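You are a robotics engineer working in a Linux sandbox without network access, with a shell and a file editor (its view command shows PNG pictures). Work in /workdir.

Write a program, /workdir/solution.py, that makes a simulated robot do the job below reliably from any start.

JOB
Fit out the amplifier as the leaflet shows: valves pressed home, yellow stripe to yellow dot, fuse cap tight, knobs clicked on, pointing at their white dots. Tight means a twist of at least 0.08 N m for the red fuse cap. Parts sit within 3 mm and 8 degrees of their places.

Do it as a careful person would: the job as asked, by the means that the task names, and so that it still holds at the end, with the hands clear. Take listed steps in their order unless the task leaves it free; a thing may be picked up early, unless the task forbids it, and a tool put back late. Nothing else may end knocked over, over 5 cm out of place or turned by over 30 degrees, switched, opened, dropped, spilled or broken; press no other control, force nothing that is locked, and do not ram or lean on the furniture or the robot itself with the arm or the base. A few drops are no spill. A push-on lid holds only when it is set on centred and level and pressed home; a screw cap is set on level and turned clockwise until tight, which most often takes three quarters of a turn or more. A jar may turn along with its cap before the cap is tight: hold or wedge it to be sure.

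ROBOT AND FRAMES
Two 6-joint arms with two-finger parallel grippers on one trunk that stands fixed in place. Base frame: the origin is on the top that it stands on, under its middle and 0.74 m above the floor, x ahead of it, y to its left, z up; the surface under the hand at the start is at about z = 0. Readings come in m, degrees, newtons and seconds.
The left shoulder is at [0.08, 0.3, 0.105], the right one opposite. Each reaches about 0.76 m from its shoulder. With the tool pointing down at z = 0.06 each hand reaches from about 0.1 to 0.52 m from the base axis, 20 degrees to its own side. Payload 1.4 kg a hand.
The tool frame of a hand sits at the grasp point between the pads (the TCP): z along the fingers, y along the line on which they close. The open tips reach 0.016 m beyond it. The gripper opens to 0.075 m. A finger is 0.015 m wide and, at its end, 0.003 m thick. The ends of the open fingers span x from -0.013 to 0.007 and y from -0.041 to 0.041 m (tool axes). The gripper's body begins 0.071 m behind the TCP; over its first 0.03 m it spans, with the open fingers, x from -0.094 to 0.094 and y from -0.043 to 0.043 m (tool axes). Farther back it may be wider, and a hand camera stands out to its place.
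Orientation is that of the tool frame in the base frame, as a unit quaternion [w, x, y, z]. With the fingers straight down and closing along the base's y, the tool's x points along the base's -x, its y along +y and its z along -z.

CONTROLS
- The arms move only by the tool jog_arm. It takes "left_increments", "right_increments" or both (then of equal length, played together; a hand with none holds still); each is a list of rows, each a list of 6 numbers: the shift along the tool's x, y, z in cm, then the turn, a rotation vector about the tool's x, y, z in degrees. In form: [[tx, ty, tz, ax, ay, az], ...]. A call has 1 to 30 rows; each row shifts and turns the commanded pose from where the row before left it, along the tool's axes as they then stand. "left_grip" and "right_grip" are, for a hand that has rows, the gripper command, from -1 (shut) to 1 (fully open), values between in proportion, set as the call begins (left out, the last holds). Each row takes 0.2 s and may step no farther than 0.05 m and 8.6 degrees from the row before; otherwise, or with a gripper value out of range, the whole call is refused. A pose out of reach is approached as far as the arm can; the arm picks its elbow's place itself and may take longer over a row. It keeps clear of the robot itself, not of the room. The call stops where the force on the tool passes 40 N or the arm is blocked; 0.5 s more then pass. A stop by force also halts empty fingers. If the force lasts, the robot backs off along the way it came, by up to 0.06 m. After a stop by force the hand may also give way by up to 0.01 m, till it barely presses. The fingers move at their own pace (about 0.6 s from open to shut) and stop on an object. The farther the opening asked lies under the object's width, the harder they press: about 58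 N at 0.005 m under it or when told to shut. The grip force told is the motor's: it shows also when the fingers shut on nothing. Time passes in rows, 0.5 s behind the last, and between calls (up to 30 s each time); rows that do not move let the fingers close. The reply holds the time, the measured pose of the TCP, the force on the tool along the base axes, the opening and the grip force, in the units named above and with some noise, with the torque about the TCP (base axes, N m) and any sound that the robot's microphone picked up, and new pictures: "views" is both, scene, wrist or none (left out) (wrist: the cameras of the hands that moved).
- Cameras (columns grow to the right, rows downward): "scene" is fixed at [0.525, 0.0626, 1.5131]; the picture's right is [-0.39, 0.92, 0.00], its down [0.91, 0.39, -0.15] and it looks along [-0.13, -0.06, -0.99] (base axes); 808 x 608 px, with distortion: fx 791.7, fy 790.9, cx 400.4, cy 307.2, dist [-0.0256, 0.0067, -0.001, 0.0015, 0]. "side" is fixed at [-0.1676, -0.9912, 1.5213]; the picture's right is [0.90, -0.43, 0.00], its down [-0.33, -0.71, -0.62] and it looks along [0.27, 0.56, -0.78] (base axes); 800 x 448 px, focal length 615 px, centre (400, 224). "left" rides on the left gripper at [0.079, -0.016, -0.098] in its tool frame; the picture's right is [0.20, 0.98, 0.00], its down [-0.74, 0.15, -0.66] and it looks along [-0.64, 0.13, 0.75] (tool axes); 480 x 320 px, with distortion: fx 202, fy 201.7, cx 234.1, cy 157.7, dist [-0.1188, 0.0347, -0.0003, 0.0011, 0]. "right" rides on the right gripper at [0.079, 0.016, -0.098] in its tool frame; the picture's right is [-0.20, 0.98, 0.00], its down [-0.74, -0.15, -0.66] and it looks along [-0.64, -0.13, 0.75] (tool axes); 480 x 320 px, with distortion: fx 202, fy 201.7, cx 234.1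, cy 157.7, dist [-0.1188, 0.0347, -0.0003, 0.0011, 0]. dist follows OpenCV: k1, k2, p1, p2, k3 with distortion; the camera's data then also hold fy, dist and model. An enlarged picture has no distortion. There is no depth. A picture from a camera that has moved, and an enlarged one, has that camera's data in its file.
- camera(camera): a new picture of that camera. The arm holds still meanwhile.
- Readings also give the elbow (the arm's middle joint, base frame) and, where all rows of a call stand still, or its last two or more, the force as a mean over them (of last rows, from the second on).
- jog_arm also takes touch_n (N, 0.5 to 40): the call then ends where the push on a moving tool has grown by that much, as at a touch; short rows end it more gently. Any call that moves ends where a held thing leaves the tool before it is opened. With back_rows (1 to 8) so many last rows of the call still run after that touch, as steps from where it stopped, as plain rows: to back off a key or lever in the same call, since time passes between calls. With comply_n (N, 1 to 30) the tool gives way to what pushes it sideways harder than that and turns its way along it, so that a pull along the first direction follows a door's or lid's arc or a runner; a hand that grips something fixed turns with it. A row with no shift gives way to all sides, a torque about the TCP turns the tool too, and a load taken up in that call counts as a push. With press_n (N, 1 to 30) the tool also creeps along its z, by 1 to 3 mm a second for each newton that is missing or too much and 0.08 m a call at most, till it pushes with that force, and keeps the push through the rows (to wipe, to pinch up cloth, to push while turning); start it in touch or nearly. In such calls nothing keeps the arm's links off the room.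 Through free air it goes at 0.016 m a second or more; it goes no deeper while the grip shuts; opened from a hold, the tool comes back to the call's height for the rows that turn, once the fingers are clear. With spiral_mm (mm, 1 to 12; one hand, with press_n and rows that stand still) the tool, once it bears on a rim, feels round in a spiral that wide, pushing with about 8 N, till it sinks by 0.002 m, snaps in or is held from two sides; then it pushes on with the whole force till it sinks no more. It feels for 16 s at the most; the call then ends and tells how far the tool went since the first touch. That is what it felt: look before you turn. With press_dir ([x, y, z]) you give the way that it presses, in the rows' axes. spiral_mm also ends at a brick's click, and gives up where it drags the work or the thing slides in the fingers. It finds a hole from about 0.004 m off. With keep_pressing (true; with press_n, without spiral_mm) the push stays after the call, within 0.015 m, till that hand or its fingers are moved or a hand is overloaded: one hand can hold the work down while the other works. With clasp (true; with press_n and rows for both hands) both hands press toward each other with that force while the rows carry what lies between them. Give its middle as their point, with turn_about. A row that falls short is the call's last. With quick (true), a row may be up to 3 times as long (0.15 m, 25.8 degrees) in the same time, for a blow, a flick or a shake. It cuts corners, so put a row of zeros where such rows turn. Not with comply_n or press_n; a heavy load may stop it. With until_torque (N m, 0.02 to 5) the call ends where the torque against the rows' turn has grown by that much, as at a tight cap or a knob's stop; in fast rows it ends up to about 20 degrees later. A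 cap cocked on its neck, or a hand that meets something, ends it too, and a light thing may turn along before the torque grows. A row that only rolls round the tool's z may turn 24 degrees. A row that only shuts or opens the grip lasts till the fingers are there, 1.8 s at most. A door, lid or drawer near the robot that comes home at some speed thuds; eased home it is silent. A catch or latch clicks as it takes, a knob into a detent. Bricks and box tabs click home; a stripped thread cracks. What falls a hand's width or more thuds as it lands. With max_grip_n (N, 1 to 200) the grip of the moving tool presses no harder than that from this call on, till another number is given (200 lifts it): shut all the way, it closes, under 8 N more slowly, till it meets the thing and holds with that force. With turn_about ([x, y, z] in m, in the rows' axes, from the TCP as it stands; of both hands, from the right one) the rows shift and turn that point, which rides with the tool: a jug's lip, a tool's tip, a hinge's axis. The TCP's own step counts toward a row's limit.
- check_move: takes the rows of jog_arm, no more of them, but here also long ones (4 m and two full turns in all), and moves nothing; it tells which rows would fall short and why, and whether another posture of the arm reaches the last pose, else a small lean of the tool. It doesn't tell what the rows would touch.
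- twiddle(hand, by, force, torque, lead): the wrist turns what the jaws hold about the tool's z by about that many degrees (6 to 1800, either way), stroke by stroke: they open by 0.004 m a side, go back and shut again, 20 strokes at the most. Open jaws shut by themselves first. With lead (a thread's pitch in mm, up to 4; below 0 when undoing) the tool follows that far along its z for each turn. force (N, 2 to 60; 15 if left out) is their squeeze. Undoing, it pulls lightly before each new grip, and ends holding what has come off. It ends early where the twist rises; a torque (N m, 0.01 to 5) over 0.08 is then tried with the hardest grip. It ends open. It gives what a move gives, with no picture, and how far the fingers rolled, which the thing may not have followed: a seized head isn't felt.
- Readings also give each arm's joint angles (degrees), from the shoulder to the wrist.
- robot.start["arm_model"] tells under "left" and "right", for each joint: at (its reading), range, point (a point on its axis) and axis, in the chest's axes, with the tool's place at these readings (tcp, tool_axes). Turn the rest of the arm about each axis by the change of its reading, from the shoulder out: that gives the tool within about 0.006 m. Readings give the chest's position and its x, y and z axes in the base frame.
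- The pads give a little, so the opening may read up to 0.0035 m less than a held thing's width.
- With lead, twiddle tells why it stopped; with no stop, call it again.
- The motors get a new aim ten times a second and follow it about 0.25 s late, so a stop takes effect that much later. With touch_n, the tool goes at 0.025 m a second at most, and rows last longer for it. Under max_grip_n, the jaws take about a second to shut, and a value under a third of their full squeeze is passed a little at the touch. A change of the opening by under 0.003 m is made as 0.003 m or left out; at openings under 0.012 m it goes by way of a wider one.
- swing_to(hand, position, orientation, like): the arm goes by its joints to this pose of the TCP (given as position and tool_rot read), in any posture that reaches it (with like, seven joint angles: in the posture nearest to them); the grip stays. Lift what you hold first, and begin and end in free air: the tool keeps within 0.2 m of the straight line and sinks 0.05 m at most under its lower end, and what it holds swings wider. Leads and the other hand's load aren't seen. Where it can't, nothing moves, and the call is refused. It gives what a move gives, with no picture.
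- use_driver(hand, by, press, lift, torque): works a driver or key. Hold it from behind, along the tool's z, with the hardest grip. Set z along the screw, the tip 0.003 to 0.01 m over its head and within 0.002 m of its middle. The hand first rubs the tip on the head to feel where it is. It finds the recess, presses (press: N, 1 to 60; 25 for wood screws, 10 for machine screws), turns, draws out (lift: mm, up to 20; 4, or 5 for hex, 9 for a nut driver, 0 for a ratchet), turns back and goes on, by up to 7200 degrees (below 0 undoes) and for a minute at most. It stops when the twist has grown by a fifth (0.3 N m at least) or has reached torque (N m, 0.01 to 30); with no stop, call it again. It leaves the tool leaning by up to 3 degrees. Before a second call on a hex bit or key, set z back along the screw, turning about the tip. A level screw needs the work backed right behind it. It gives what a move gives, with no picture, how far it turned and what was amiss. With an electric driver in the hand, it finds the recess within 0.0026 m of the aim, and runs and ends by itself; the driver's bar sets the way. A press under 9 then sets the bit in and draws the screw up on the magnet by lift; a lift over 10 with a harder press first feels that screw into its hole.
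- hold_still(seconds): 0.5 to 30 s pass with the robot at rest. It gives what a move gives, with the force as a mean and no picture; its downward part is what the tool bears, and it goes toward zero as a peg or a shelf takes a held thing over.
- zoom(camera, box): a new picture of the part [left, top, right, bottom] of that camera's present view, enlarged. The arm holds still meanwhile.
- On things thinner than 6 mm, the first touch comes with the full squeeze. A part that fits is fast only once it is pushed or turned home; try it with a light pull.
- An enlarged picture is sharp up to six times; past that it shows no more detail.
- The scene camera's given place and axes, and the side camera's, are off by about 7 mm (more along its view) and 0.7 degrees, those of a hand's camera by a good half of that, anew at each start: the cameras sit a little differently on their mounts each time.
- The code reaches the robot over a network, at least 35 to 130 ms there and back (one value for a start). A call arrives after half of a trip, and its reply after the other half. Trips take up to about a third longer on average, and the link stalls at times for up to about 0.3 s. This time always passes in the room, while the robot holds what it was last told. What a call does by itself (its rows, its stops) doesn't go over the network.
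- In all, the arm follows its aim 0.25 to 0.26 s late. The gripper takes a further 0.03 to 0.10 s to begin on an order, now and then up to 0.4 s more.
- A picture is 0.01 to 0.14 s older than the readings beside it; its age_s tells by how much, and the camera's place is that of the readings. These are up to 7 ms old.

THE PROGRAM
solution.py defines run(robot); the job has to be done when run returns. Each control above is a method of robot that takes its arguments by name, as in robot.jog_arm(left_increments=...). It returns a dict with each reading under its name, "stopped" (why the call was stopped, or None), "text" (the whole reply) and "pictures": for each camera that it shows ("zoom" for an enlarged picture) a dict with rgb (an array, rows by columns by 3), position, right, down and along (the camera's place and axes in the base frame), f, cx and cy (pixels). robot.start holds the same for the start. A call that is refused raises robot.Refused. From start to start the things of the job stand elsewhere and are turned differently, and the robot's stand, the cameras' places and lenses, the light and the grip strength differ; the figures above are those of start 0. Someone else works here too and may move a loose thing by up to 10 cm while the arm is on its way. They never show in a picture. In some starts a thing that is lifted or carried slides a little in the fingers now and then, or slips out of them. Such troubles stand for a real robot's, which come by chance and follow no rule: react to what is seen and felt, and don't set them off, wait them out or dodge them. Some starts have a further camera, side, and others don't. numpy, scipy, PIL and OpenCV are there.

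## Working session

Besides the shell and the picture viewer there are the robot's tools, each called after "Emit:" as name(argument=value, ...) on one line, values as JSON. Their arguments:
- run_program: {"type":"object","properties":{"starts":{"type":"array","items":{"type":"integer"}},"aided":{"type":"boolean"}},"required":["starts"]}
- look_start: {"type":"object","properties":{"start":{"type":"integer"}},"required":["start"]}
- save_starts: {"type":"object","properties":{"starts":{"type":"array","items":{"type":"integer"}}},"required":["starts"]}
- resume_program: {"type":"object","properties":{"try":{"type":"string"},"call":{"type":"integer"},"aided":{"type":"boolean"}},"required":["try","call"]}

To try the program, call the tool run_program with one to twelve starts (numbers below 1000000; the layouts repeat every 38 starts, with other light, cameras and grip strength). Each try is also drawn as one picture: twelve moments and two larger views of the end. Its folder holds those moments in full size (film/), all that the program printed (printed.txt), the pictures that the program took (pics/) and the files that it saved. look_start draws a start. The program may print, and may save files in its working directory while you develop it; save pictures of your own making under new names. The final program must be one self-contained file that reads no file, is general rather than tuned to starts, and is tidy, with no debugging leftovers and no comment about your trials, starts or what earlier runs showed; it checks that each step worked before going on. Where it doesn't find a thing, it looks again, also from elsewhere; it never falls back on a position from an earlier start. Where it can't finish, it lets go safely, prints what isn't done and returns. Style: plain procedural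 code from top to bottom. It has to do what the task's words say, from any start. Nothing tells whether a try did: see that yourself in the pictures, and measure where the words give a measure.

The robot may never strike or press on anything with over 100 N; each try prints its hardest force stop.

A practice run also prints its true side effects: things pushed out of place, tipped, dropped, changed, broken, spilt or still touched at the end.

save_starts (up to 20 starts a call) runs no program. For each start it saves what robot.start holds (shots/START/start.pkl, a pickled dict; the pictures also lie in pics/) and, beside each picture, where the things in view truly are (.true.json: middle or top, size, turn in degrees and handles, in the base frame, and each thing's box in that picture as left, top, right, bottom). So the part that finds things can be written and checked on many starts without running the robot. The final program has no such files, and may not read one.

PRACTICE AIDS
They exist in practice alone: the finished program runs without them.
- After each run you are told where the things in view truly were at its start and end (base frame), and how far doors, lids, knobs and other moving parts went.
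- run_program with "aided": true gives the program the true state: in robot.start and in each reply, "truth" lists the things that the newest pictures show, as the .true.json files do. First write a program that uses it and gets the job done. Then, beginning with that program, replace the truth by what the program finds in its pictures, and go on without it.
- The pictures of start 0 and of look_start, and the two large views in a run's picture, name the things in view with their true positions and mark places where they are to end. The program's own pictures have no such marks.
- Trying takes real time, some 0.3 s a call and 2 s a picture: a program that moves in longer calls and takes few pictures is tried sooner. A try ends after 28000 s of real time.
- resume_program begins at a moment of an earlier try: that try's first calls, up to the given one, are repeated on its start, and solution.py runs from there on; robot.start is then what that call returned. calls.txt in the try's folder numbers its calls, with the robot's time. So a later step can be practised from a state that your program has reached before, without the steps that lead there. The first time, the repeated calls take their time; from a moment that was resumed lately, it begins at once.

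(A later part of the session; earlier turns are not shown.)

Emit:
run_program(starts=[229,230,235,237,238,243,253,256,262,263,264,265], aided=false)

```text
start 229: the program ran to its end; ended at 1915 s after 1215 calls; force stops 0; side effects: none; picture: runs/049_start229/film.png
truly, at the start (base frame, m): amplifier chassis middle [0.323, 0.189, 0.052], turned -88.0 degrees; screening can middle [0.086, 0.132, 0.04], turned 103.0 degrees; screening can middle [0.174, -0.167, 0.04], turned -112.0 degrees; cartridge fuse middle [0.409, -0.103, 0.02], turned -90.0 degrees; tall valve middle [0.193, 0.558, 0.015], turned -120.0 degrees; tall valve middle [0.31, 0.419, 0.057], turned -90.0 degrees; tall valve middle [0.274, 0.562, 0.015], turned 15.0 degrees; tall valve middle [0.346, 0.599, 0.015], turned -121.0 degrees; fat valve middle [0.38, 0.419, 0.062], turned -90.0 degrees; short valve middle [0.08, 0.468, 0.016], turned -49.0 degrees; short valve middle [0.354, -0.055, 0.018], turned 177.0 degrees; red fuse cap middle [0.272, -0.112, 0.013], turned 165.0 degrees; cream knob middle [0.251, -0.02, 0.009], turned 161.0 degrees; cream knob middle [0.074, 0.064, 0.009], turned 150.0 degrees; cream knob middle [0.131, -0.113, 0.009], turned -83.0 degrees; large valve block middle [0.31, 0.452, 0.009], turned -90.0 degrees
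truly, at the end (base frame, m): amplifier chassis middle [0.323, 0.189, 0.052], turned -88.0 degrees; screening can middle [0.262, 0.311, 0.092], turned -91.0 degrees; screening can middle [0.265, 0.247, 0.092], turned -11.0 degrees; tall valve middle [0.328, 0.256, 0.105], turned -89.0 degrees; tall valve middle [0.327, 0.314, 0.105], turned -88.0 degrees; tall valve middle [0.33, 0.198, 0.105], turned -90.0 degrees; tall valve middle [0.332, 0.14, 0.105], turned -86.0 degrees; fat valve middle [0.334, 0.072, 0.111], turned -88.0 degrees; short valve middle [0.264, 0.248, 0.089], turned -87.0 degrees; short valve middle [0.262, 0.312, 0.089], turned -88.0 degrees; red fuse cap middle [0.266, 0.192, 0.076], turned -169.0 degrees; cream knob middle [0.269, 0.103, 0.065], turned -89.0 degrees; cream knob middle [0.27, 0.062, 0.065], turned -89.0 degrees; cream knob middle [0.267, 0.144, 0.065], turned -87.0 degrees; large valve block middle [0.31, 0.452, 0.009], turned -90.0 degrees
315 s: fitted a tall valve
438 s: fitted a tall valve
584 s: fitted a tall valve
716 s: fitted a tall valve
778 s: fitted a fat valve
901 s: fitted a short valve
1098 s: fitted a short valve
1134 s: fitted a screening can
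1175 s: fitted a screening can
1264 s: fitted a fuse
1566 s: fitted a fuse cap
1612 s: fitted a knob
1664 s: fitted a knob
1689 s: the right arm stopped: stopped in row 26 (right hand): the held thing left the tool; the commanded pose is now the measured one; looking again
1905 s: fitted a knob

start 230: the program ran to its end; ended at 2211 s after 1461 calls; force stops 0; side effects: none; picture: runs/049_start230/film.png
truly, at the start (base frame, m): amplifier chassis middle [0.335, -0.01, 0.052], turned -90.0 degrees; screening can middle [0.24, -0.397, 0.04], turned 126.0 degrees; screening can middle [0.371, -0.415, 0.04], turned 8.0 degrees; cartridge fuse middle [0.355, -0.295, 0.02], turned -87.0 degrees; tall valve middle [0.345, 0.408, 0.015], turned 69.0 degrees; tall valve middle [0.274, 0.218, 0.057], turned -90.0 degrees; tall valve middle [0.274, 0.284, 0.057], turned -90.0 degrees; tall valve middle [0.468, 0.332, 0.015], turned -48.0 degrees; fat valve middle [0.545, 0.14, 0.023], turned 49.0 degrees; short valve middle [0.204, 0.218, 0.041], turned -90.0 degrees; short valve middle [0.431, -0.252, 0.016], turned 143.0 degrees; red fuse cap middle [0.175, -0.302, 0.013], turned -67.0 degrees; cream knob middle [0.189, -0.235, 0.009], turned -132.0 degrees; cream knob middle [0.153, -0.096, 0.009], turned -48.0 degrees; cream knob middle [0.277, -0.24, 0.009], turned -165.0 degrees; small valve block middle [0.353, -0.262, 0.009], turned -87.0 degrees
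truly, at the end (base frame, m): amplifier chassis middle [0.335, -0.01, 0.052], turned -90.0 degrees; screening can middle [0.24, -0.397, 0.04], turned 126.0 degrees; screening can middle [0.371, -0.415, 0.04], turned 8.0 degrees; cartridge fuse middle [0.355, -0.295, 0.02], turned -87.0 degrees; tall valve middle [0.342, -0.06, 0.105], turned -89.0 degrees; tall valve middle [0.341, 0.056, 0.105], turned -90.0 degrees; tall valve middle [0.342, 0.114, 0.105], turned -90.0 degrees; tall valve middle [0.342, -0.002, 0.105], turned -92.0 degrees; fat valve middle [0.344, -0.128, 0.111], turned -91.0 degrees; short valve middle [0.204, 0.218, 0.041], turned -90.0 degrees; short valve middle [0.431, -0.252, 0.016], turned 143.0 degrees; red fuse cap middle [0.175, -0.302, 0.013], turned -67.0 degrees; cream knob middle [0.189, -0.235, 0.009], turned -132.0 degrees; cream knob middle [0.153, -0.096, 0.009], turned -48.0 degrees; cream knob middle [0.277, -0.24, 0.009], turned -165.0 degrees; brass thumb nut middle [0.162, 0.67, 0.008], turned -90.0 degrees
356 s: fitted a tall valve
415 s: fitted a tall valve
556 s: fitted a tall valve
706 s: fitted a tall valve
891 s: the fat valve is not in its seat; looking again
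1196 s: no fat valve is to be seen; looking again
1528 s: no fat valve is to be seen; looking again
1874 s: no fat valve is to be seen; looking again
2204 s: stopped, as no fat valve is to be seen. Not fitted: fat valve, short valve, short valve, screening can, screening can, fuse, fuse cap, knob, knob, knob.

start 235: the program ran to its end; ended at 1876 s after 1189 calls; force stops 1, the hardest at 40 N; side effects: none; picture: runs/049_start235/film.png
truly, at the start (base frame, m): amplifier chassis middle [0.291, -0.135, 0.052], turned -2.0 degrees; screening can middle [0.348, -0.463, 0.04], turned 128.0 degrees; screening can middle [0.101, -0.453, 0.04], turned -148.0 degrees; cartridge fuse middle [0.452, -0.45, 0.02], turned -76.0 degrees; tall valve middle [0.313, 0.293, 0.015], turned -79.0 degrees; tall valve middle [0.372, 0.046, 0.057], turned -94.0 degrees; tall valve middle [0.395, 0.212, 0.015], turned -18.0 degrees; tall valve middle [0.461, 0.232, 0.016], turned -95.0 degrees; fat valve middle [0.441, 0.041, 0.062], turned -94.0 degrees; short valve middle [0.17, 0.087, 0.016], turned 168.0 degrees; short valve middle [0.414, -0.332, 0.016], turned 133.0 degrees; red fuse cap middle [0.256, -0.427, 0.013], turned 118.0 degrees; cream knob middle [0.241, -0.328, 0.009], turned 30.0 degrees; cream knob middle [0.18, -0.314, 0.009], turned 162.0 degrees; cream knob middle [0.314, -0.524, 0.009], turned 114.0 degrees; white f key middle [0.39, 0.316, 0.011], turned -90.0 degrees
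truly, at the end (base frame, m): amplifier chassis middle [0.291, -0.135, 0.052], turned -2.0 degrees; screening can middle [0.165, -0.188, 0.092], turned 137.0 degrees; screening can middle [0.228, -0.19, 0.092], turned -100.0 degrees; tall valve middle [0.341, -0.128, 0.105], turned -4.0 degrees; tall valve middle [0.167, -0.123, 0.105], turned -3.0 degrees; tall valve middle [0.225, -0.125, 0.105], turned -3.0 degrees; tall valve middle [0.283, -0.127, 0.105], turned -6.0 degrees; fat valve middle [0.409, -0.132, 0.111], turned -4.0 degrees; short valve middle [0.165, -0.188, 0.089], turned -2.0 degrees; short valve middle [0.229, -0.19, 0.089], turned -6.0 degrees; red fuse cap middle [0.285, -0.191, 0.076], turned 129.0 degrees; cream knob middle [0.374, -0.194, 0.065], turned 1.0 degrees; cream knob middle [0.415, -0.196, 0.065], turned -3.0 degrees; cream knob middle [0.333, -0.193, 0.065], turned -2.0 degrees; brass thumb nut middle [0.212, 0.52, 0.008], turned -90.0 degrees; key stop rail middle [0.21, 0.69, 0.007], turned -90.0 degrees
320 s: fitted a tall valve
433 s: fitted a tall valve
452 s: something is in the fingers' way, 4 mm off; looking again
646 s: fitted a tall valve
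767 s: fitted a tall valve
823 s: fitted a fat valve
907 s: the right arm stopped: stopped in row 2 (right hand): the force on the tool passed its limit at 40 N (the readings are from after the stop); the commanded pose is now the measured one; looking again
1158 s: fitted a short valve
1344 s: fitted a short valve
1382 s: fitted a screening can
1419 s: fitted a screening can
1446 s: fitted a fuse
1730 s: fitted a fuse cap
1775 s: fitted a knob
1819 s: fitted a knob
1869 s: fitted a knob

start 237: the program ran to its end; ended at 2113 s after 1298 calls; force stops 1, the hardest at 40 N; side effects: none; picture: runs/049_start237/film.png
truly, at the start (base frame, m): amplifier chassis middle [0.394, 0.03, 0.052], turned -91.0 degrees; screening can middle [0.391, -0.199, 0.04], turned -141.0 degrees; screening can middle [0.238, 0.028, 0.04], turned -9.0 degrees; cartridge fuse middle [0.493, -0.277, 0.02], turned -78.0 degrees; tall valve middle [0.281, 0.428, 0.015], turned 73.0 degrees; tall valve middle [0.362, 0.215, 0.047], turned 72.0 degrees; tall valve middle [0.356, 0.411, 0.015], turned 164.0 degrees; tall valve middle [0.456, 0.417, 0.015], turned 58.0 degrees; fat valve middle [0.508, 0.321, 0.023], turned 88.0 degrees; short valve middle [0.2, 0.324, 0.016], turned 92.0 degrees; short valve middle [0.48, -0.218, 0.041], turned -78.0 degrees; red fuse cap middle [0.318, -0.195, 0.013], turned 0.0 degrees; cream knob middle [0.242, -0.154, 0.009], turned -38.0 degrees; cream knob middle [0.147, -0.037, 0.009], turned 6.0 degrees; cream knob middle [0.221, -0.242, 0.009], turned -48.0 degrees; large valve block middle [0.36, 0.302, 0.009], turned -90.0 degrees
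truly, at the end (base frame, m): amplifier chassis middle [0.394, 0.03, 0.052], turned -91.0 degrees; screening can middle [0.341, 0.155, 0.092], turned -91.0 degrees; screening can middle [0.338, 0.091, 0.092], turned -57.0 degrees; tall valve middle [0.402, 0.096, 0.105], turned -91.0 degrees; tall valve middle [0.405, 0.154, 0.105], turned -92.0 degrees; tall valve middle [0.402, 0.038, 0.105], turned -91.0 degrees; tall valve middle [0.4, -0.02, 0.105], turned -93.0 degrees; fat valve middle [0.399, -0.088, 0.111], turned -94.0 degrees; short valve middle [0.338, 0.091, 0.089], turned -90.0 degrees; short valve middle [0.34, 0.155, 0.089], turned -92.0 degrees; red fuse cap middle [0.337, 0.035, 0.076], turned 103.0 degrees; cream knob middle [0.334, -0.095, 0.065], turned -93.0 degrees; cream knob middle [0.336, -0.013, 0.065], turned -91.0 degrees; cream knob middle [0.335, -0.054, 0.065], turned -92.0 degrees; brass thumb nut middle [0.212, 0.72, 0.008], turned -90.0 degrees
588 s: fitted a tall valve
758 s: fitted a tall valve
871 s: fitted a tall valve
1032 s: fitted a tall valve
1237 s: fitted a fat valve
1328 s: fitted a short valve
1497 s: fitted a short valve
1542 s: fitted a screening can
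1586 s: fitted a screening can
1629 s: fitted a fuse
1957 s: fitted a fuse cap
1999 s: fitted a knob
2062 s: fitted a knob
2103 s: fitted a knob

start 238: the program ran to its end; ended at 2113 s after 1279 calls; force stops 0; side effects: none; picture: runs/049_start238/film.png
truly, at the start (base frame, m): amplifier chassis middle [0.349, 0.066, 0.052], turned 1.0 degrees; screening can middle [0.297, -0.27, 0.04], turned -94.0 degrees; screening can middle [0.24, -0.183, 0.04], turned 88.0 degrees; cartridge fuse middle [0.442, -0.207, 0.02], turned -97.0 degrees; tall valve middle [0.208, 0.449, 0.016], turned 114.0 degrees; tall valve middle [0.374, 0.237, 0.015], turned -5.0 degrees; tall valve middle [0.346, 0.514, 0.015], turned 23.0 degrees; tall valve middle [0.604, 0.359, 0.015], turned 68.0 degrees; fat valve middle [0.543, 0.235, 0.023], turned -135.0 degrees; short valve middle [0.125, 0.311, 0.016], turned 8.0 degrees; short valve middle [0.449, -0.147, 0.041], turned -97.0 degrees; red fuse cap middle [0.336, -0.175, 0.013], turned -31.0 degrees; cream knob middle [0.258, -0.11, 0.009], turned -68.0 degrees; cream knob middle [0.122, -0.04, 0.009], turned 165.0 degrees; cream knob middle [0.098, -0.126, 0.009], turned -85.0 degrees; small valve block middle [0.446, -0.174, 0.009], turned -97.0 degrees
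truly, at the end (base frame, m): amplifier chassis middle [0.349, 0.066, 0.052], turned 1.0 degrees; screening can middle [0.289, 0.008, 0.092], turned -63.0 degrees; screening can middle [0.227, 0.006, 0.092], turned 80.0 degrees; tall valve middle [0.341, 0.073, 0.105], turned -1.0 degrees; tall valve middle [0.225, 0.071, 0.105], turned 1.0 degrees; tall valve middle [0.283, 0.072, 0.105], turned 1.0 degrees; tall valve middle [0.399, 0.075, 0.105], turned 2.0 degrees; fat valve middle [0.467, 0.076, 0.11], turned 1.0 degrees; short valve middle [0.29, 0.008, 0.089], turned 1.0 degrees; short valve middle [0.226, 0.007, 0.089], turned 1.0 degrees; red fuse cap middle [0.346, 0.009, 0.076], turned -105.0 degrees; cream knob middle [0.435, 0.011, 0.065], turned 1.0 degrees; cream knob middle [0.476, 0.012, 0.065], turned 1.0 degrees; cream knob middle [0.394, 0.01, 0.065], turned 1.0 degrees; large valve block middle [0.327, 0.381, 0.009], turned -78.0 degrees; brass thumb nut middle [0.212, 0.77, 0.008], turned -90.0 degrees
589 s: fitted a tall valve
703 s: fitted a tall valve
812 s: fitted a tall valve
977 s: fitted a tall valve
1088 s: fitted a fat valve
1141 s: fitted a short valve
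1196 s: no short valve is to be seen; looking again
1502 s: fitted a short valve
1546 s: fitted a screening can
1584 s: fitted a screening can
1622 s: fitted a fuse
1935 s: fitted a fuse cap
1997 s: fitted a knob
2044 s: fitted a knob
2106 s: fitted a knob

start 243: the program ran to its end; ended at 1781 s after 1088 calls; force stops 0; side effects: none; picture: runs/049_start243/film.png
truly, at the start (base frame, m): amplifier chassis middle [0.5, 0.193, 0.052], turned 180.0 degrees; screening can middle [0.247, 0.085, 0.04], turned 150.0 degrees; screening can middle [0.486, -0.229, 0.04], turned 103.0 degrees; cartridge fuse middle [0.384, -0.106, 0.02], turned -120.0 degrees; tall valve middle [0.238, 0.512, 0.015], turned -52.0 degrees; tall valve middle [0.339, 0.368, 0.057], turned -90.0 degrees; tall valve middle [0.512, 0.533, 0.015], turned -149.0 degrees; tall valve middle [0.628, 0.412, 0.015], turned 58.0 degrees; fat valve middle [0.538, 0.361, 0.023], turned -47.0 degrees; short valve middle [0.269, 0.367, 0.041], turned -90.0 degrees; short valve middle [0.504, -0.112, 0.016], turned 3.0 degrees; red fuse cap middle [0.262, -0.068, 0.013], turned 97.0 degrees; cream knob middle [0.314, -0.039, 0.009], turned 49.0 degrees; cream knob middle [0.184, 0.105, 0.009], turned -96.0 degrees; cream knob middle [0.207, -0.108, 0.009], turned 176.0 degrees; large valve block middle [0.339, 0.401, 0.009], turned -90.0 degrees
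truly, at the end (base frame, m): amplifier chassis middle [0.5, 0.193, 0.052], turned 180.0 degrees; screening can middle [0.561, 0.25, 0.092], turned 154.0 degrees; screening can middle [0.626, 0.249, 0.092], turned 147.0 degrees; tall valve middle [0.566, 0.185, 0.105], turned -176.0 degrees; tall valve middle [0.624, 0.186, 0.105], turned -179.0 degrees; tall valve middle [0.508, 0.185, 0.105], turned -179.0 degrees; tall valve middle [0.45, 0.186, 0.105], turned 180.0 degrees; fat valve middle [0.382, 0.186, 0.111], turned 177.0 degrees; short valve middle [0.625, 0.25, 0.089], turned -178.0 degrees; short valve middle [0.561, 0.25, 0.089], turned 179.0 degrees; red fuse cap middle [0.505, 0.25, 0.076], turned 28.0 degrees; cream knob middle [0.457, 0.25, 0.065], turned -179.0 degrees; cream knob middle [0.375, 0.251, 0.065], turned -180.0 degrees; cream knob middle [0.416, 0.25, 0.065], turned 179.0 degrees
283 s: fitted a tall valve
362 s: something is in the fingers' way, 6 mm off; looking again
490 s: fitted a tall valve
605 s: fitted a tall valve
820 s: fitted a tall valve
999 s: fitted a fat valve
1062 s: fitted a short valve
1231 s: fitted a short valve
1276 s: fitted a screening can
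1318 s: fitted a screening can
1361 s: fitted a fuse
1644 s: fitted a fuse cap
1688 s: fitted a knob
1727 s: fitted a knob
1775 s: fitted a knob

start 253: the program ran to its end; ended at 1975 s after 1246 calls; force stops 0; side effects: none; picture: runs/049_start253/film.png
truly, at the start (base frame, m): amplifier chassis middle [0.336, 0.142, 0.052], turned 168.0 degrees; screening can middle [0.07, -0.058, 0.04], turned -84.0 degrees; screening can middle [0.116, -0.166, 0.04], turned 73.0 degrees; cartridge fuse middle [0.427, -0.156, 0.02], turned -94.0 degrees; tall valve middle [0.262, 0.506, 0.015], turned -133.0 degrees; tall valve middle [0.36, 0.369, 0.057], turned -90.0 degrees; tall valve middle [0.36, 0.435, 0.057], turned -90.0 degrees; tall valve middle [0.421, 0.552, 0.015], turned 93.0 degrees; fat valve middle [0.553, 0.391, 0.023], turned -140.0 degrees; short valve middle [0.283, 0.311, 0.016], turned -101.0 degrees; short valve middle [0.493, -0.074, 0.016], turned -25.0 degrees; red fuse cap middle [0.181, -0.075, 0.013], turned -17.0 degrees; cream knob middle [0.277, -0.034, 0.009], turned -97.0 degrees; cream knob middle [0.122, 0.078, 0.009], turned -172.0 degrees; cream knob middle [0.355, -0.195, 0.009], turned -93.0 degrees; large valve block middle [0.36, 0.402, 0.009], turned -90.0 degrees
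truly, at the end (base frame, m): amplifier chassis middle [0.336, 0.142, 0.052], turned 168.0 degrees; screening can middle [0.47, 0.171, 0.092], turned 34.0 degrees; screening can middle [0.408, 0.185, 0.092], turned 147.0 degrees; tall valve middle [0.286, 0.145, 0.105], turned 169.0 degrees; tall valve middle [0.456, 0.11, 0.105], turned 168.0 degrees; tall valve middle [0.399, 0.121, 0.105], turned 168.0 degrees; tall valve middle [0.343, 0.133, 0.105], turned 167.0 degrees; fat valve middle [0.219, 0.159, 0.111], turned 170.0 degrees; short valve middle [0.407, 0.186, 0.089], turned 168.0 degrees; short valve middle [0.469, 0.172, 0.089], turned 167.0 degrees; red fuse cap middle [0.352, 0.197, 0.076], turned -123.0 degrees; cream knob middle [0.305, 0.207, 0.065], turned 168.0 degrees; cream knob middle [0.225, 0.224, 0.065], turned 168.0 degrees; cream knob middle [0.265, 0.216, 0.065], turned 168.0 degrees
330 s: fitted a tall valve
400 s: fitted a tall valve
582 s: fitted a tall valve
700 s: fitted a tall valve
810 s: fitted a fat valve
959 s: fitted a short valve
1029 s: something is in the fingers' way, 4 mm off; looking again
1209 s: fitted a short valve
1228 s: the left arm stopped: row 1 (row 1: the arm would meet the other arm; short by 0.003 m and 1.0 degrees); looking again
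1295 s: fitted a screening can
1341 s: fitted a screening can
1429 s: fitted a fuse
1688 s: fitted a fuse cap
1698 s: the knob is not where it was; looking again
1777 s: fitted a knob
1872 s: fitted a knob
1969 s: fitted a knob

start 256: the program ran to its end; ended at 1927 s after 1168 calls; force stops 3, the hardest at 40 N; side effects: none; picture: runs/049_start256/film.png
truly, at the start (base frame, m): amplifier chassis middle [0.391, 0.051, 0.052], turned -90.0 degrees; screening can middle [0.384, -0.355, 0.04], turned 111.0 degrees; screening can middle [0.053, -0.14, 0.04], turned 26.0 degrees; cartridge fuse middle [0.467, -0.27, 0.02], turned -100.0 degrees; tall valve middle [0.183, 0.368, 0.015], turned -111.0 degrees; tall valve middle [0.36, 0.269, 0.057], turned -90.0 degrees; tall valve middle [0.304, 0.419, 0.015], turned 12.0 degrees; tall valve middle [0.465, 0.41, 0.015], turned 14.0 degrees; fat valve middle [0.552, 0.293, 0.023], turned -176.0 degrees; short valve middle [0.29, 0.269, 0.041], turned -90.0 degrees; short valve middle [0.373, -0.192, 0.016], turned -125.0 degrees; red fuse cap middle [0.131, -0.226, 0.013], turned -51.0 degrees; cream knob middle [0.277, -0.163, 0.009], turned -61.0 degrees; cream knob middle [0.192, -0.106, 0.009], turned -34.0 degrees; cream knob middle [0.313, -0.294, 0.009], turned 5.0 degrees; small valve block middle [0.472, -0.237, 0.009], turned -100.0 degrees
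truly, at the end (base frame, m): amplifier chassis middle [0.391, 0.051, 0.052], turned -90.0 degrees; screening can middle [0.333, 0.112, 0.092], turned 131.0 degrees; screening can middle [0.335, 0.176, 0.092], turned -129.0 degrees; tall valve middle [0.397, 0.001, 0.105], turned -90.0 degrees; tall valve middle [0.398, 0.175, 0.105], turned -89.0 degrees; tall valve middle [0.398, 0.117, 0.105], turned -88.0 degrees; tall valve middle [0.398, 0.059, 0.105], turned -91.0 degrees; fat valve middle [0.397, -0.067, 0.111], turned -92.0 degrees; short valve middle [0.334, 0.175, 0.089], turned -90.0 degrees; short valve middle [0.333, 0.111, 0.089], turned -90.0 degrees; red fuse cap middle [0.334, 0.055, 0.076], turned 119.0 degrees; cream knob middle [0.333, -0.075, 0.065], turned -91.0 degrees; cream knob middle [0.333, 0.007, 0.065], turned -89.0 degrees; cream knob middle [0.333, -0.034, 0.065], turned -90.0 degrees; brass thumb nut middle [0.212, 0.72, 0.008], turned -90.0 degrees
346 s: fitted a tall valve
505 s: fitted a tall valve
671 s: fitted a tall valve
855 s: fitted a tall valve
872 s: the fat valve is not where it was; looking again
987 s: the fat valve is not where it was; looking again
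1051 s: fitted a fat valve
1114 s: fitted a short valve
1206 s: the short valve does not go in; looking again
1361 s: fitted a short valve
1399 s: fitted a screening can
1454 s: fitted a screening can
1490 s: fitted a fuse
1782 s: fitted a fuse cap
1819 s: fitted a knob
1874 s: fitted a knob
1917 s: fitted a knob

start 262: the program ran to its end; ended at 1735 s after 1066 calls; force stops 1, the hardest at 40 N; side effects: none; picture: runs/049_start262/film.png
truly, at the start (base frame, m): amplifier chassis middle [0.346, 0.053, 0.052], turned 4.0 degrees; screening can middle [0.069, -0.097, 0.04], turned -65.0 degrees; screening can middle [0.148, -0.173, 0.04], turned -88.0 degrees; cartridge fuse middle [0.432, -0.209, 0.02], turned -90.0 degrees; tall valve middle [0.245, 0.423, 0.015], turned -49.0 degrees; tall valve middle [0.34, 0.228, 0.057], turned -84.0 degrees; tall valve middle [0.368, 0.433, 0.015], turned 140.0 degrees; tall valve middle [0.589, 0.386, 0.015], turned -27.0 degrees; fat valve middle [0.596, 0.228, 0.023], turned -40.0 degrees; short valve middle [0.27, 0.221, 0.041], turned -84.0 degrees; short valve middle [0.496, -0.172, 0.016], turned -35.0 degrees; red fuse cap middle [0.405, -0.305, 0.013], turned 109.0 degrees; cream knob middle [0.361, -0.135, 0.009], turned 45.0 degrees; cream knob middle [0.213, -0.126, 0.009], turned -92.0 degrees; cream knob middle [0.246, -0.202, 0.009], turned 82.0 degrees; large valve block middle [0.337, 0.261, 0.009], turned -84.0 degrees
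truly, at the end (base frame, m): amplifier chassis middle [0.346, 0.053, 0.052], turned 4.0 degrees; screening can middle [0.226, -0.012, 0.092], turned 40.0 degrees; screening can middle [0.291, -0.007, 0.092], turned -34.0 degrees; tall valve middle [0.28, 0.056, 0.105], turned 5.0 degrees; tall valve middle [0.222, 0.052, 0.105], turned 5.0 degrees; tall valve middle [0.338, 0.06, 0.105], turned 3.0 degrees; tall valve middle [0.396, 0.064, 0.105], turned 4.0 degrees; fat valve middle [0.463, 0.068, 0.111], turned 2.0 degrees; short valve middle [0.226, -0.012, 0.089], turned 5.0 degrees; short valve middle [0.29, -0.008, 0.089], turned 4.0 degrees; red fuse cap middle [0.346, -0.004, 0.076], turned 82.0 degrees; cream knob middle [0.435, 0.002, 0.065], turned 4.0 degrees; cream knob middle [0.394, -0.001, 0.065], turned 4.0 degrees; cream knob middle [0.476, 0.005, 0.065], turned 4.0 degrees; brass thumb nut middle [0.212, 0.72, 0.008], turned -90.0 degrees
311 s: fitted a tall valve
451 s: fitted a tall valve
625 s: fitted a tall valve
785 s: fitted a tall valve
951 s: fitted a fat valve
1025 s: fitted a short valve
1144 s: fitted a short valve
1199 s: fitted a screening can
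1253 s: fitted a screening can
1292 s: fitted a fuse
1568 s: fitted a fuse cap
1624 s: fitted a knob
1679 s: fitted a knob
1727 s: fitted a knob

start 263: the program ran to its end; ended at 1773 s after 1112 calls; force stops 0; side effects: none; picture: runs/049_start263/film.png
truly, at the start (base frame, m): amplifier chassis middle [0.31, -0.163, 0.052], turned 1.0 degrees; screening can middle [0.231, -0.356, 0.04], turned 11.0 degrees; screening can middle [0.056, -0.45, 0.04], turned -9.0 degrees; cartridge fuse middle [0.362, -0.391, 0.02], turned -84.0 degrees; tall valve middle [0.274, 0.212, 0.015], turned 76.0 degrees; tall valve middle [0.31, 0.019, 0.057], turned -90.0 degrees; tall valve middle [0.31, 0.085, 0.057], turned -90.0 degrees; tall valve middle [0.364, 0.15, 0.015], turned 85.0 degrees; fat valve middle [0.499, 0.042, 0.023], turned 118.0 degrees; short valve middle [0.236, -0.029, 0.032], turned -18.0 degrees; short valve middle [0.403, -0.337, 0.016], turned 44.0 degrees; red fuse cap middle [0.119, -0.444, 0.013], turned 171.0 degrees; cream knob middle [0.293, -0.427, 0.009], turned -99.0 degrees; cream knob middle [0.168, -0.369, 0.009], turned -122.0 degrees; cream knob middle [0.28, -0.502, 0.009], turned 149.0 degrees; black key middle [0.366, 0.309, 0.017], turned -90.0 degrees
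truly, at the end (base frame, m): amplifier chassis middle [0.31, -0.163, 0.052], turned 1.0 degrees; screening can middle [0.187, -0.224, 0.092], turned 57.0 degrees; screening can middle [0.252, -0.223, 0.092], turned 48.0 degrees; tall valve middle [0.36, -0.154, 0.105], turned 0.0 degrees; tall valve middle [0.186, -0.16, 0.105], turned 1.0 degrees; tall valve middle [0.244, -0.158, 0.105], turned 0.0 degrees; tall valve middle [0.302, -0.157, 0.105], turned 1.0 degrees; fat valve middle [0.428, -0.152, 0.111], turned -1.0 degrees; short valve middle [0.188, -0.224, 0.089], turned 2.0 degrees; short valve middle [0.252, -0.221, 0.089], turned 2.0 degrees; red fuse cap middle [0.308, -0.22, 0.076], turned -179.0 degrees; cream knob middle [0.397, -0.218, 0.065], turned 2.0 degrees; cream knob middle [0.438, -0.217, 0.065], turned 3.0 degrees; cream knob middle [0.356, -0.219, 0.065], turned 1.0 degrees; brass thumb nut middle [0.162, 0.47, 0.008], turned -90.0 degrees; key stop rail middle [0.16, 0.64, 0.007], turned -90.0 degrees
318 s: fitted a tall valve
381 s: fitted a tall valve
577 s: fitted a tall valve
694 s: fitted a tall valve
819 s: fitted a fat valve
940 s: fitted a short valve
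1182 s: fitted a short valve
1216 s: fitted a screening can
1256 s: fitted a screening can
1283 s: fitted a fuse
1568 s: fitted a fuse cap
1613 s: fitted a knob
1654 s: fitted a knob
1767 s: fitted a knob

start 264: the program ran to its end; ended at 1585 s after 997 calls; force stops 0; side effects: none; picture: runs/049_start264/film.png
truly, at the start (base frame, m): amplifier chassis middle [0.389, -0.009, 0.052], turned 8.0 degrees; screening can middle [0.351, -0.322, 0.04], turned -102.0 degrees; screening can middle [0.107, -0.158, 0.04], turned 81.0 degrees; cartridge fuse middle [0.492, -0.316, 0.02], turned -80.0 degrees; tall valve middle [0.283, 0.332, 0.015], turned 103.0 degrees; tall valve middle [0.36, 0.169, 0.057], turned -90.0 degrees; tall valve middle [0.36, 0.235, 0.057], turned -90.0 degrees; tall valve middle [0.493, 0.329, 0.015], turned 129.0 degrees; fat valve middle [0.43, 0.169, 0.062], turned -90.0 degrees; short valve middle [0.29, 0.169, 0.041], turned -90.0 degrees; short valve middle [0.336, -0.221, 0.016], turned 1.0 degrees; red fuse cap middle [0.281, -0.399, 0.013], turned 57.0 degrees; cream knob middle [0.395, -0.256, 0.009], turned 143.0 degrees; cream knob middle [0.191, -0.347, 0.009], turned 141.0 degrees; cream knob middle [0.23, -0.296, 0.009], turned -89.0 degrees; small valve block middle [0.486, -0.283, 0.009], turned -80.0 degrees
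truly, at the end (base frame, m): amplifier chassis middle [0.389, -0.009, 0.052], turned 8.0 degrees; screening can middle [0.337, -0.073, 0.092], turned -77.0 degrees; screening can middle [0.274, -0.083, 0.092], turned 84.0 degrees; tall valve middle [0.38, -0.003, 0.105], turned 8.0 degrees; tall valve middle [0.265, -0.018, 0.105], turned 8.0 degrees; tall valve middle [0.322, -0.01, 0.105], turned 9.0 degrees; tall valve middle [0.437, 0.006, 0.105], turned 9.0 degrees; fat valve middle [0.505, 0.015, 0.111], turned 10.0 degrees; short valve middle [0.274, -0.082, 0.089], turned 8.0 degrees; short valve middle [0.337, -0.074, 0.089], turned 7.0 degrees; red fuse cap middle [0.393, -0.066, 0.076], turned -16.0 degrees; cream knob middle [0.44, -0.059, 0.065], turned 7.0 degrees; cream knob middle [0.521, -0.048, 0.065], turned 8.0 degrees; cream knob middle [0.481, -0.054, 0.065], turned 8.0 degrees; brass thumb nut middle [0.212, 0.62, 0.008], turned -90.0 degrees
316 s: fitted a tall valve
376 s: fitted a tall valve
494 s: fitted a tall valve
688 s: fitted a tall valve
774 s: fitted a fat valve
836 s: fitted a short valve
987 s: fitted a short valve
1022 s: fitted a screening can
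1053 s: fitted a screening can
1085 s: fitted a fuse
1419 s: fitted a fuse cap
1462 s: fitted a knob
1516 s: fitted a knob
1578 s: fitted a knob

start 265: the program ran to its end; ended at 1248 s after 769 calls; force stops 0; side effects: none; picture: runs/049_start265/film.png
truly, at the start (base frame, m): amplifier chassis middle [0.262, -0.063, 0.052], turned -1.0 degrees; screening can middle [0.504, 0.019, 0.04], turned 129.0 degrees; screening can middle [0.383, -0.383, 0.04], turned -120.0 degrees; cartridge fuse middle [0.434, -0.302, 0.02], turned -84.0 degrees; tall valve middle [0.33, 0.236, 0.015], turned -167.0 degrees; tall valve middle [0.474, 0.186, 0.057], turned -73.0 degrees; tall valve middle [0.377, 0.415, 0.015], turned 69.0 degrees; tall valve middle [0.489, 0.361, 0.015], turned 18.0 degrees; fat valve middle [0.594, 0.229, 0.023], turned 36.0 degrees; short valve middle [0.189, 0.132, 0.016], turned 48.0 degrees; short valve middle [0.505, -0.05, 0.016], turned 39.0 degrees; red fuse cap middle [0.27, -0.32, 0.013], turned -98.0 degrees; cream knob middle [0.279, -0.233, 0.009], turned 177.0 degrees; cream knob middle [0.185, -0.233, 0.009], turned -105.0 degrees; cream knob middle [0.182, -0.313, 0.009], turned -5.0 degrees; small valve block middle [0.43, -0.269, 0.009], turned -84.0 degrees
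truly, at the end (base frame, m): amplifier chassis middle [0.262, -0.063, 0.052], turned -1.0 degrees; screening can middle [0.504, 0.019, 0.04], turned 129.0 degrees; screening can middle [0.383, -0.383, 0.04], turned -120.0 degrees; tall valve middle [0.312, -0.057, 0.105], turned -1.0 degrees; tall valve middle [0.138, -0.054, 0.105], turned 0.0 degrees; tall valve middle [0.196, -0.055, 0.105], turned -3.0 degrees; tall valve middle [0.254, -0.056, 0.105], turned -1.0 degrees; fat valve middle [0.38, -0.058, 0.11], turned -2.0 degrees; short valve middle [0.137, -0.118, 0.089], turned -1.0 degrees; short valve middle [0.531, -0.083, 0.016], turned -100.0 degrees; red fuse cap middle [0.27, -0.32, 0.013], turned -98.0 degrees; cream knob middle [0.279, -0.233, 0.009], turned 177.0 degrees; cream knob middle [0.185, -0.233, 0.009], turned -105.0 degrees; cream knob middle [0.182, -0.313, 0.009], turned -5.0 degrees; brass thumb nut middle [0.212, 0.67, 0.008], turned -90.0 degrees
341 s: fitted a tall valve
376 s: the large block is not where it was; looking again
488 s: fitted a tall valve
606 s: fitted a tall valve
718 s: fitted a tall valve
882 s: fitted a fat valve
1026 s: the left arm stopped: row 1 (row 1: the arm would meet the other arm; short by 0.004 m and 1.0 degrees); looking again
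1126 s: fitted a short valve
1167 s: no short valve is to be seen; looking again
1217 s: no short valve is to be seen; looking again
1237 s: no short valve can be reached; looking again
1244 s: no short valve can be reached; looking again
1244 s: no short valve can be reached; looking again
1244 s: stopped, as no short valve can be reached. Not fitted: short valve, screening can, screening can, fuse, fuse cap, knob, knob, knob.
```

```bash
cd /workdir; cmp solution.py old/solution_048.py && echo same; wc -l src/[a-z]_*.py; cat src/z_run.py
```

```text
same
   195 src/a_geometry.py
   186 src/b_world.py
   225 src/c_motion.py
   278 src/d_cameras.py
   205 src/e_outline.py
   410 src/f_finding.py
   278 src/g_planning.py
   153 src/h_survey.py
   438 src/i_handling.py
    51 src/y_setup.py
   130 src/z_run.py
  2549 total


def draw_back(hand):
    """Get a hand clear after a setback, and see whether it still holds its part."""
    arm = S.arm[hand]
    if arm.held:
        send(hand, [arm.aim] * 4)
        if not holds(hand, arm.route.width - 3 * MM):
            log('LOST', arm.held.kind)  # dev
            forget(arm.held)
            arm.held = None
    if arm.refuge is not None and length((tool(hand) - arm.refuge)[:3, 3]) > 6 * MM:
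        refuge, arm.refuge = arm.refuge, None
        glide(hand, refuge)


def loose(kind):
    return [item for item in S.things if item.kind == kind and not item.home]


def urgency(item):
    """A leaning valve may topple, and a standing one is in the way of those that lie."""
    return np.interp(lean(item.pose) / DEG, (5, 12, 45, 80), (0, 2, 2, -2))


def fetch(kind, seat):
    """Take up one of the loose parts of a kind, or first drag it clear if it is wedged."""
    inspect_new()
    if not loose(kind):
        raise Setback(f"no {NAMES[kind]} is to be seen")
    options = [(taking_costs(item, item.pose).min(), item) for item in loose(kind)]
    for cost, item in sorted(options, key=lambda option: option[0] / 2 - urgency(option[1])):
        route = cost > (4.5 if item.drags < 2 else 99) and abs(item.pose[2, 2]) < 0.35 and plan_drag(item)
        if route and route.cost < 2 * cost:
            log('=== drag', kind, route.hand, 'cost %.1f' % route.cost, 'at', middle(item) * 100, route.move * 1000, (item.pose @ route.grip)[:3, 2], route.opening * 1000)  # dev
            return drag(route)
        route = plan(item, seat)
        if route:
            log('=== leg', kind, route.hand, 'cost %.1f' % route.cost, 'at', middle(item) * 100, 'lean', round(lean(item.pose) / DEG), item.mark, 'tilt', round(180 - lean(route.grip) / DEG), 'h', round(carry(route.grip, 7 * MM * UP)[2] * 1000), 'open', round(route.opening * 1000), 't', round(S.reply['t']))  # dev
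            return pick_up(route)
    raise Setback(f"no {NAMES[kind]} can be reached")


def fitted(kind, seat):
    return next((item for item in S.things
                 if item.home and item.kind == kind and length((item.pose - seat)[:2, 3]) < 5 * MM), None)


def fit_part(kind, seat):
    """Bring one part of a kind to a seat, with new grips where needed and a new look round after each setback."""
    setbacks, upset = 0, False
    for _ in range(24):
        try:
            if upset:
                for hand in SIDE:
                    draw_back(hand)
                survey([kind])
                upset = False
            checkpoint('leg')  # dev
            holding = [arm.route for arm in S.arm.values() if arm.held]
            if holding:
                put_down(holding[0])
            elif not fitted(kind, seat):
                fetch(kind, seat)
            elif kind == "cap" and not S.tight:
                screw_on(fitted(kind, seat))
            else:
                return
        except TROUBLES as trouble:
            log('SETBACK', str(trouble)[:150], '' if isinstance(trouble, Setback) else traceback.format_exc())  # dev
            setbacks, upset = setbacks + (1 if loose(kind) or fitted(kind, seat) else 2), True
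            if setbacks > PATIENCE:
                raise
            report(f"{trouble}; looking again")
    raise Setback(f"no grip takes the {NAMES[kind]} to its seat")


def persist(step, *arguments):
    """Do a step of the preparation; after a setback draw back and begin it anew."""
    for _ in range(2):
        try:
            return step(*arguments)
        except TROUBLES as trouble:
            log('SETBACK', str(trouble)[:150], '' if isinstance(trouble, Setback) else traceback.format_exc())  # dev
            report(f"{trouble}; trying again")
            for hand in SIDE:
                draw_back(hand)
    return step(*arguments)


def prepare():
    """Clear the view, fix the frame, calibrate both arms and take stock."""
    for hand in SIDE:
        stand_clear(hand)
    persist(find_chassis)
    for hand in SIDE:
        persist(calibrate, hand)
        persist(park, hand)
    checkpoint('cal')  # dev
    persist(survey, STOCK)


def withdraw(hand):
    """Put down what a hand still holds, and park it."""
    arm = S.arm[hand]
    for _ in range(4):
        try:
            draw_back(hand)
            if arm.held:
                arm.route.tries = max(arm.route.tries, 2)
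                put_down(arm.route)
            return park(hand)
        except TROUBLES as trouble:
            report(trouble)


def run(robot):
    set_up(robot)
    steps = seats()
    try:
        prepare()
        while steps:
            kind, seat = steps[0]
            fit_part(kind, S.chassis.pose @ seat)
            report(f"fitted a {NAMES[kind]}")
            steps.pop(0)
    except TROUBLES as trouble:
        report(f"stopped, as {trouble}. Not fitted: {', '.join(NAMES[kind] for kind, _ in steps)}.")
    for hand in SIDE:
        withdraw(hand)
```

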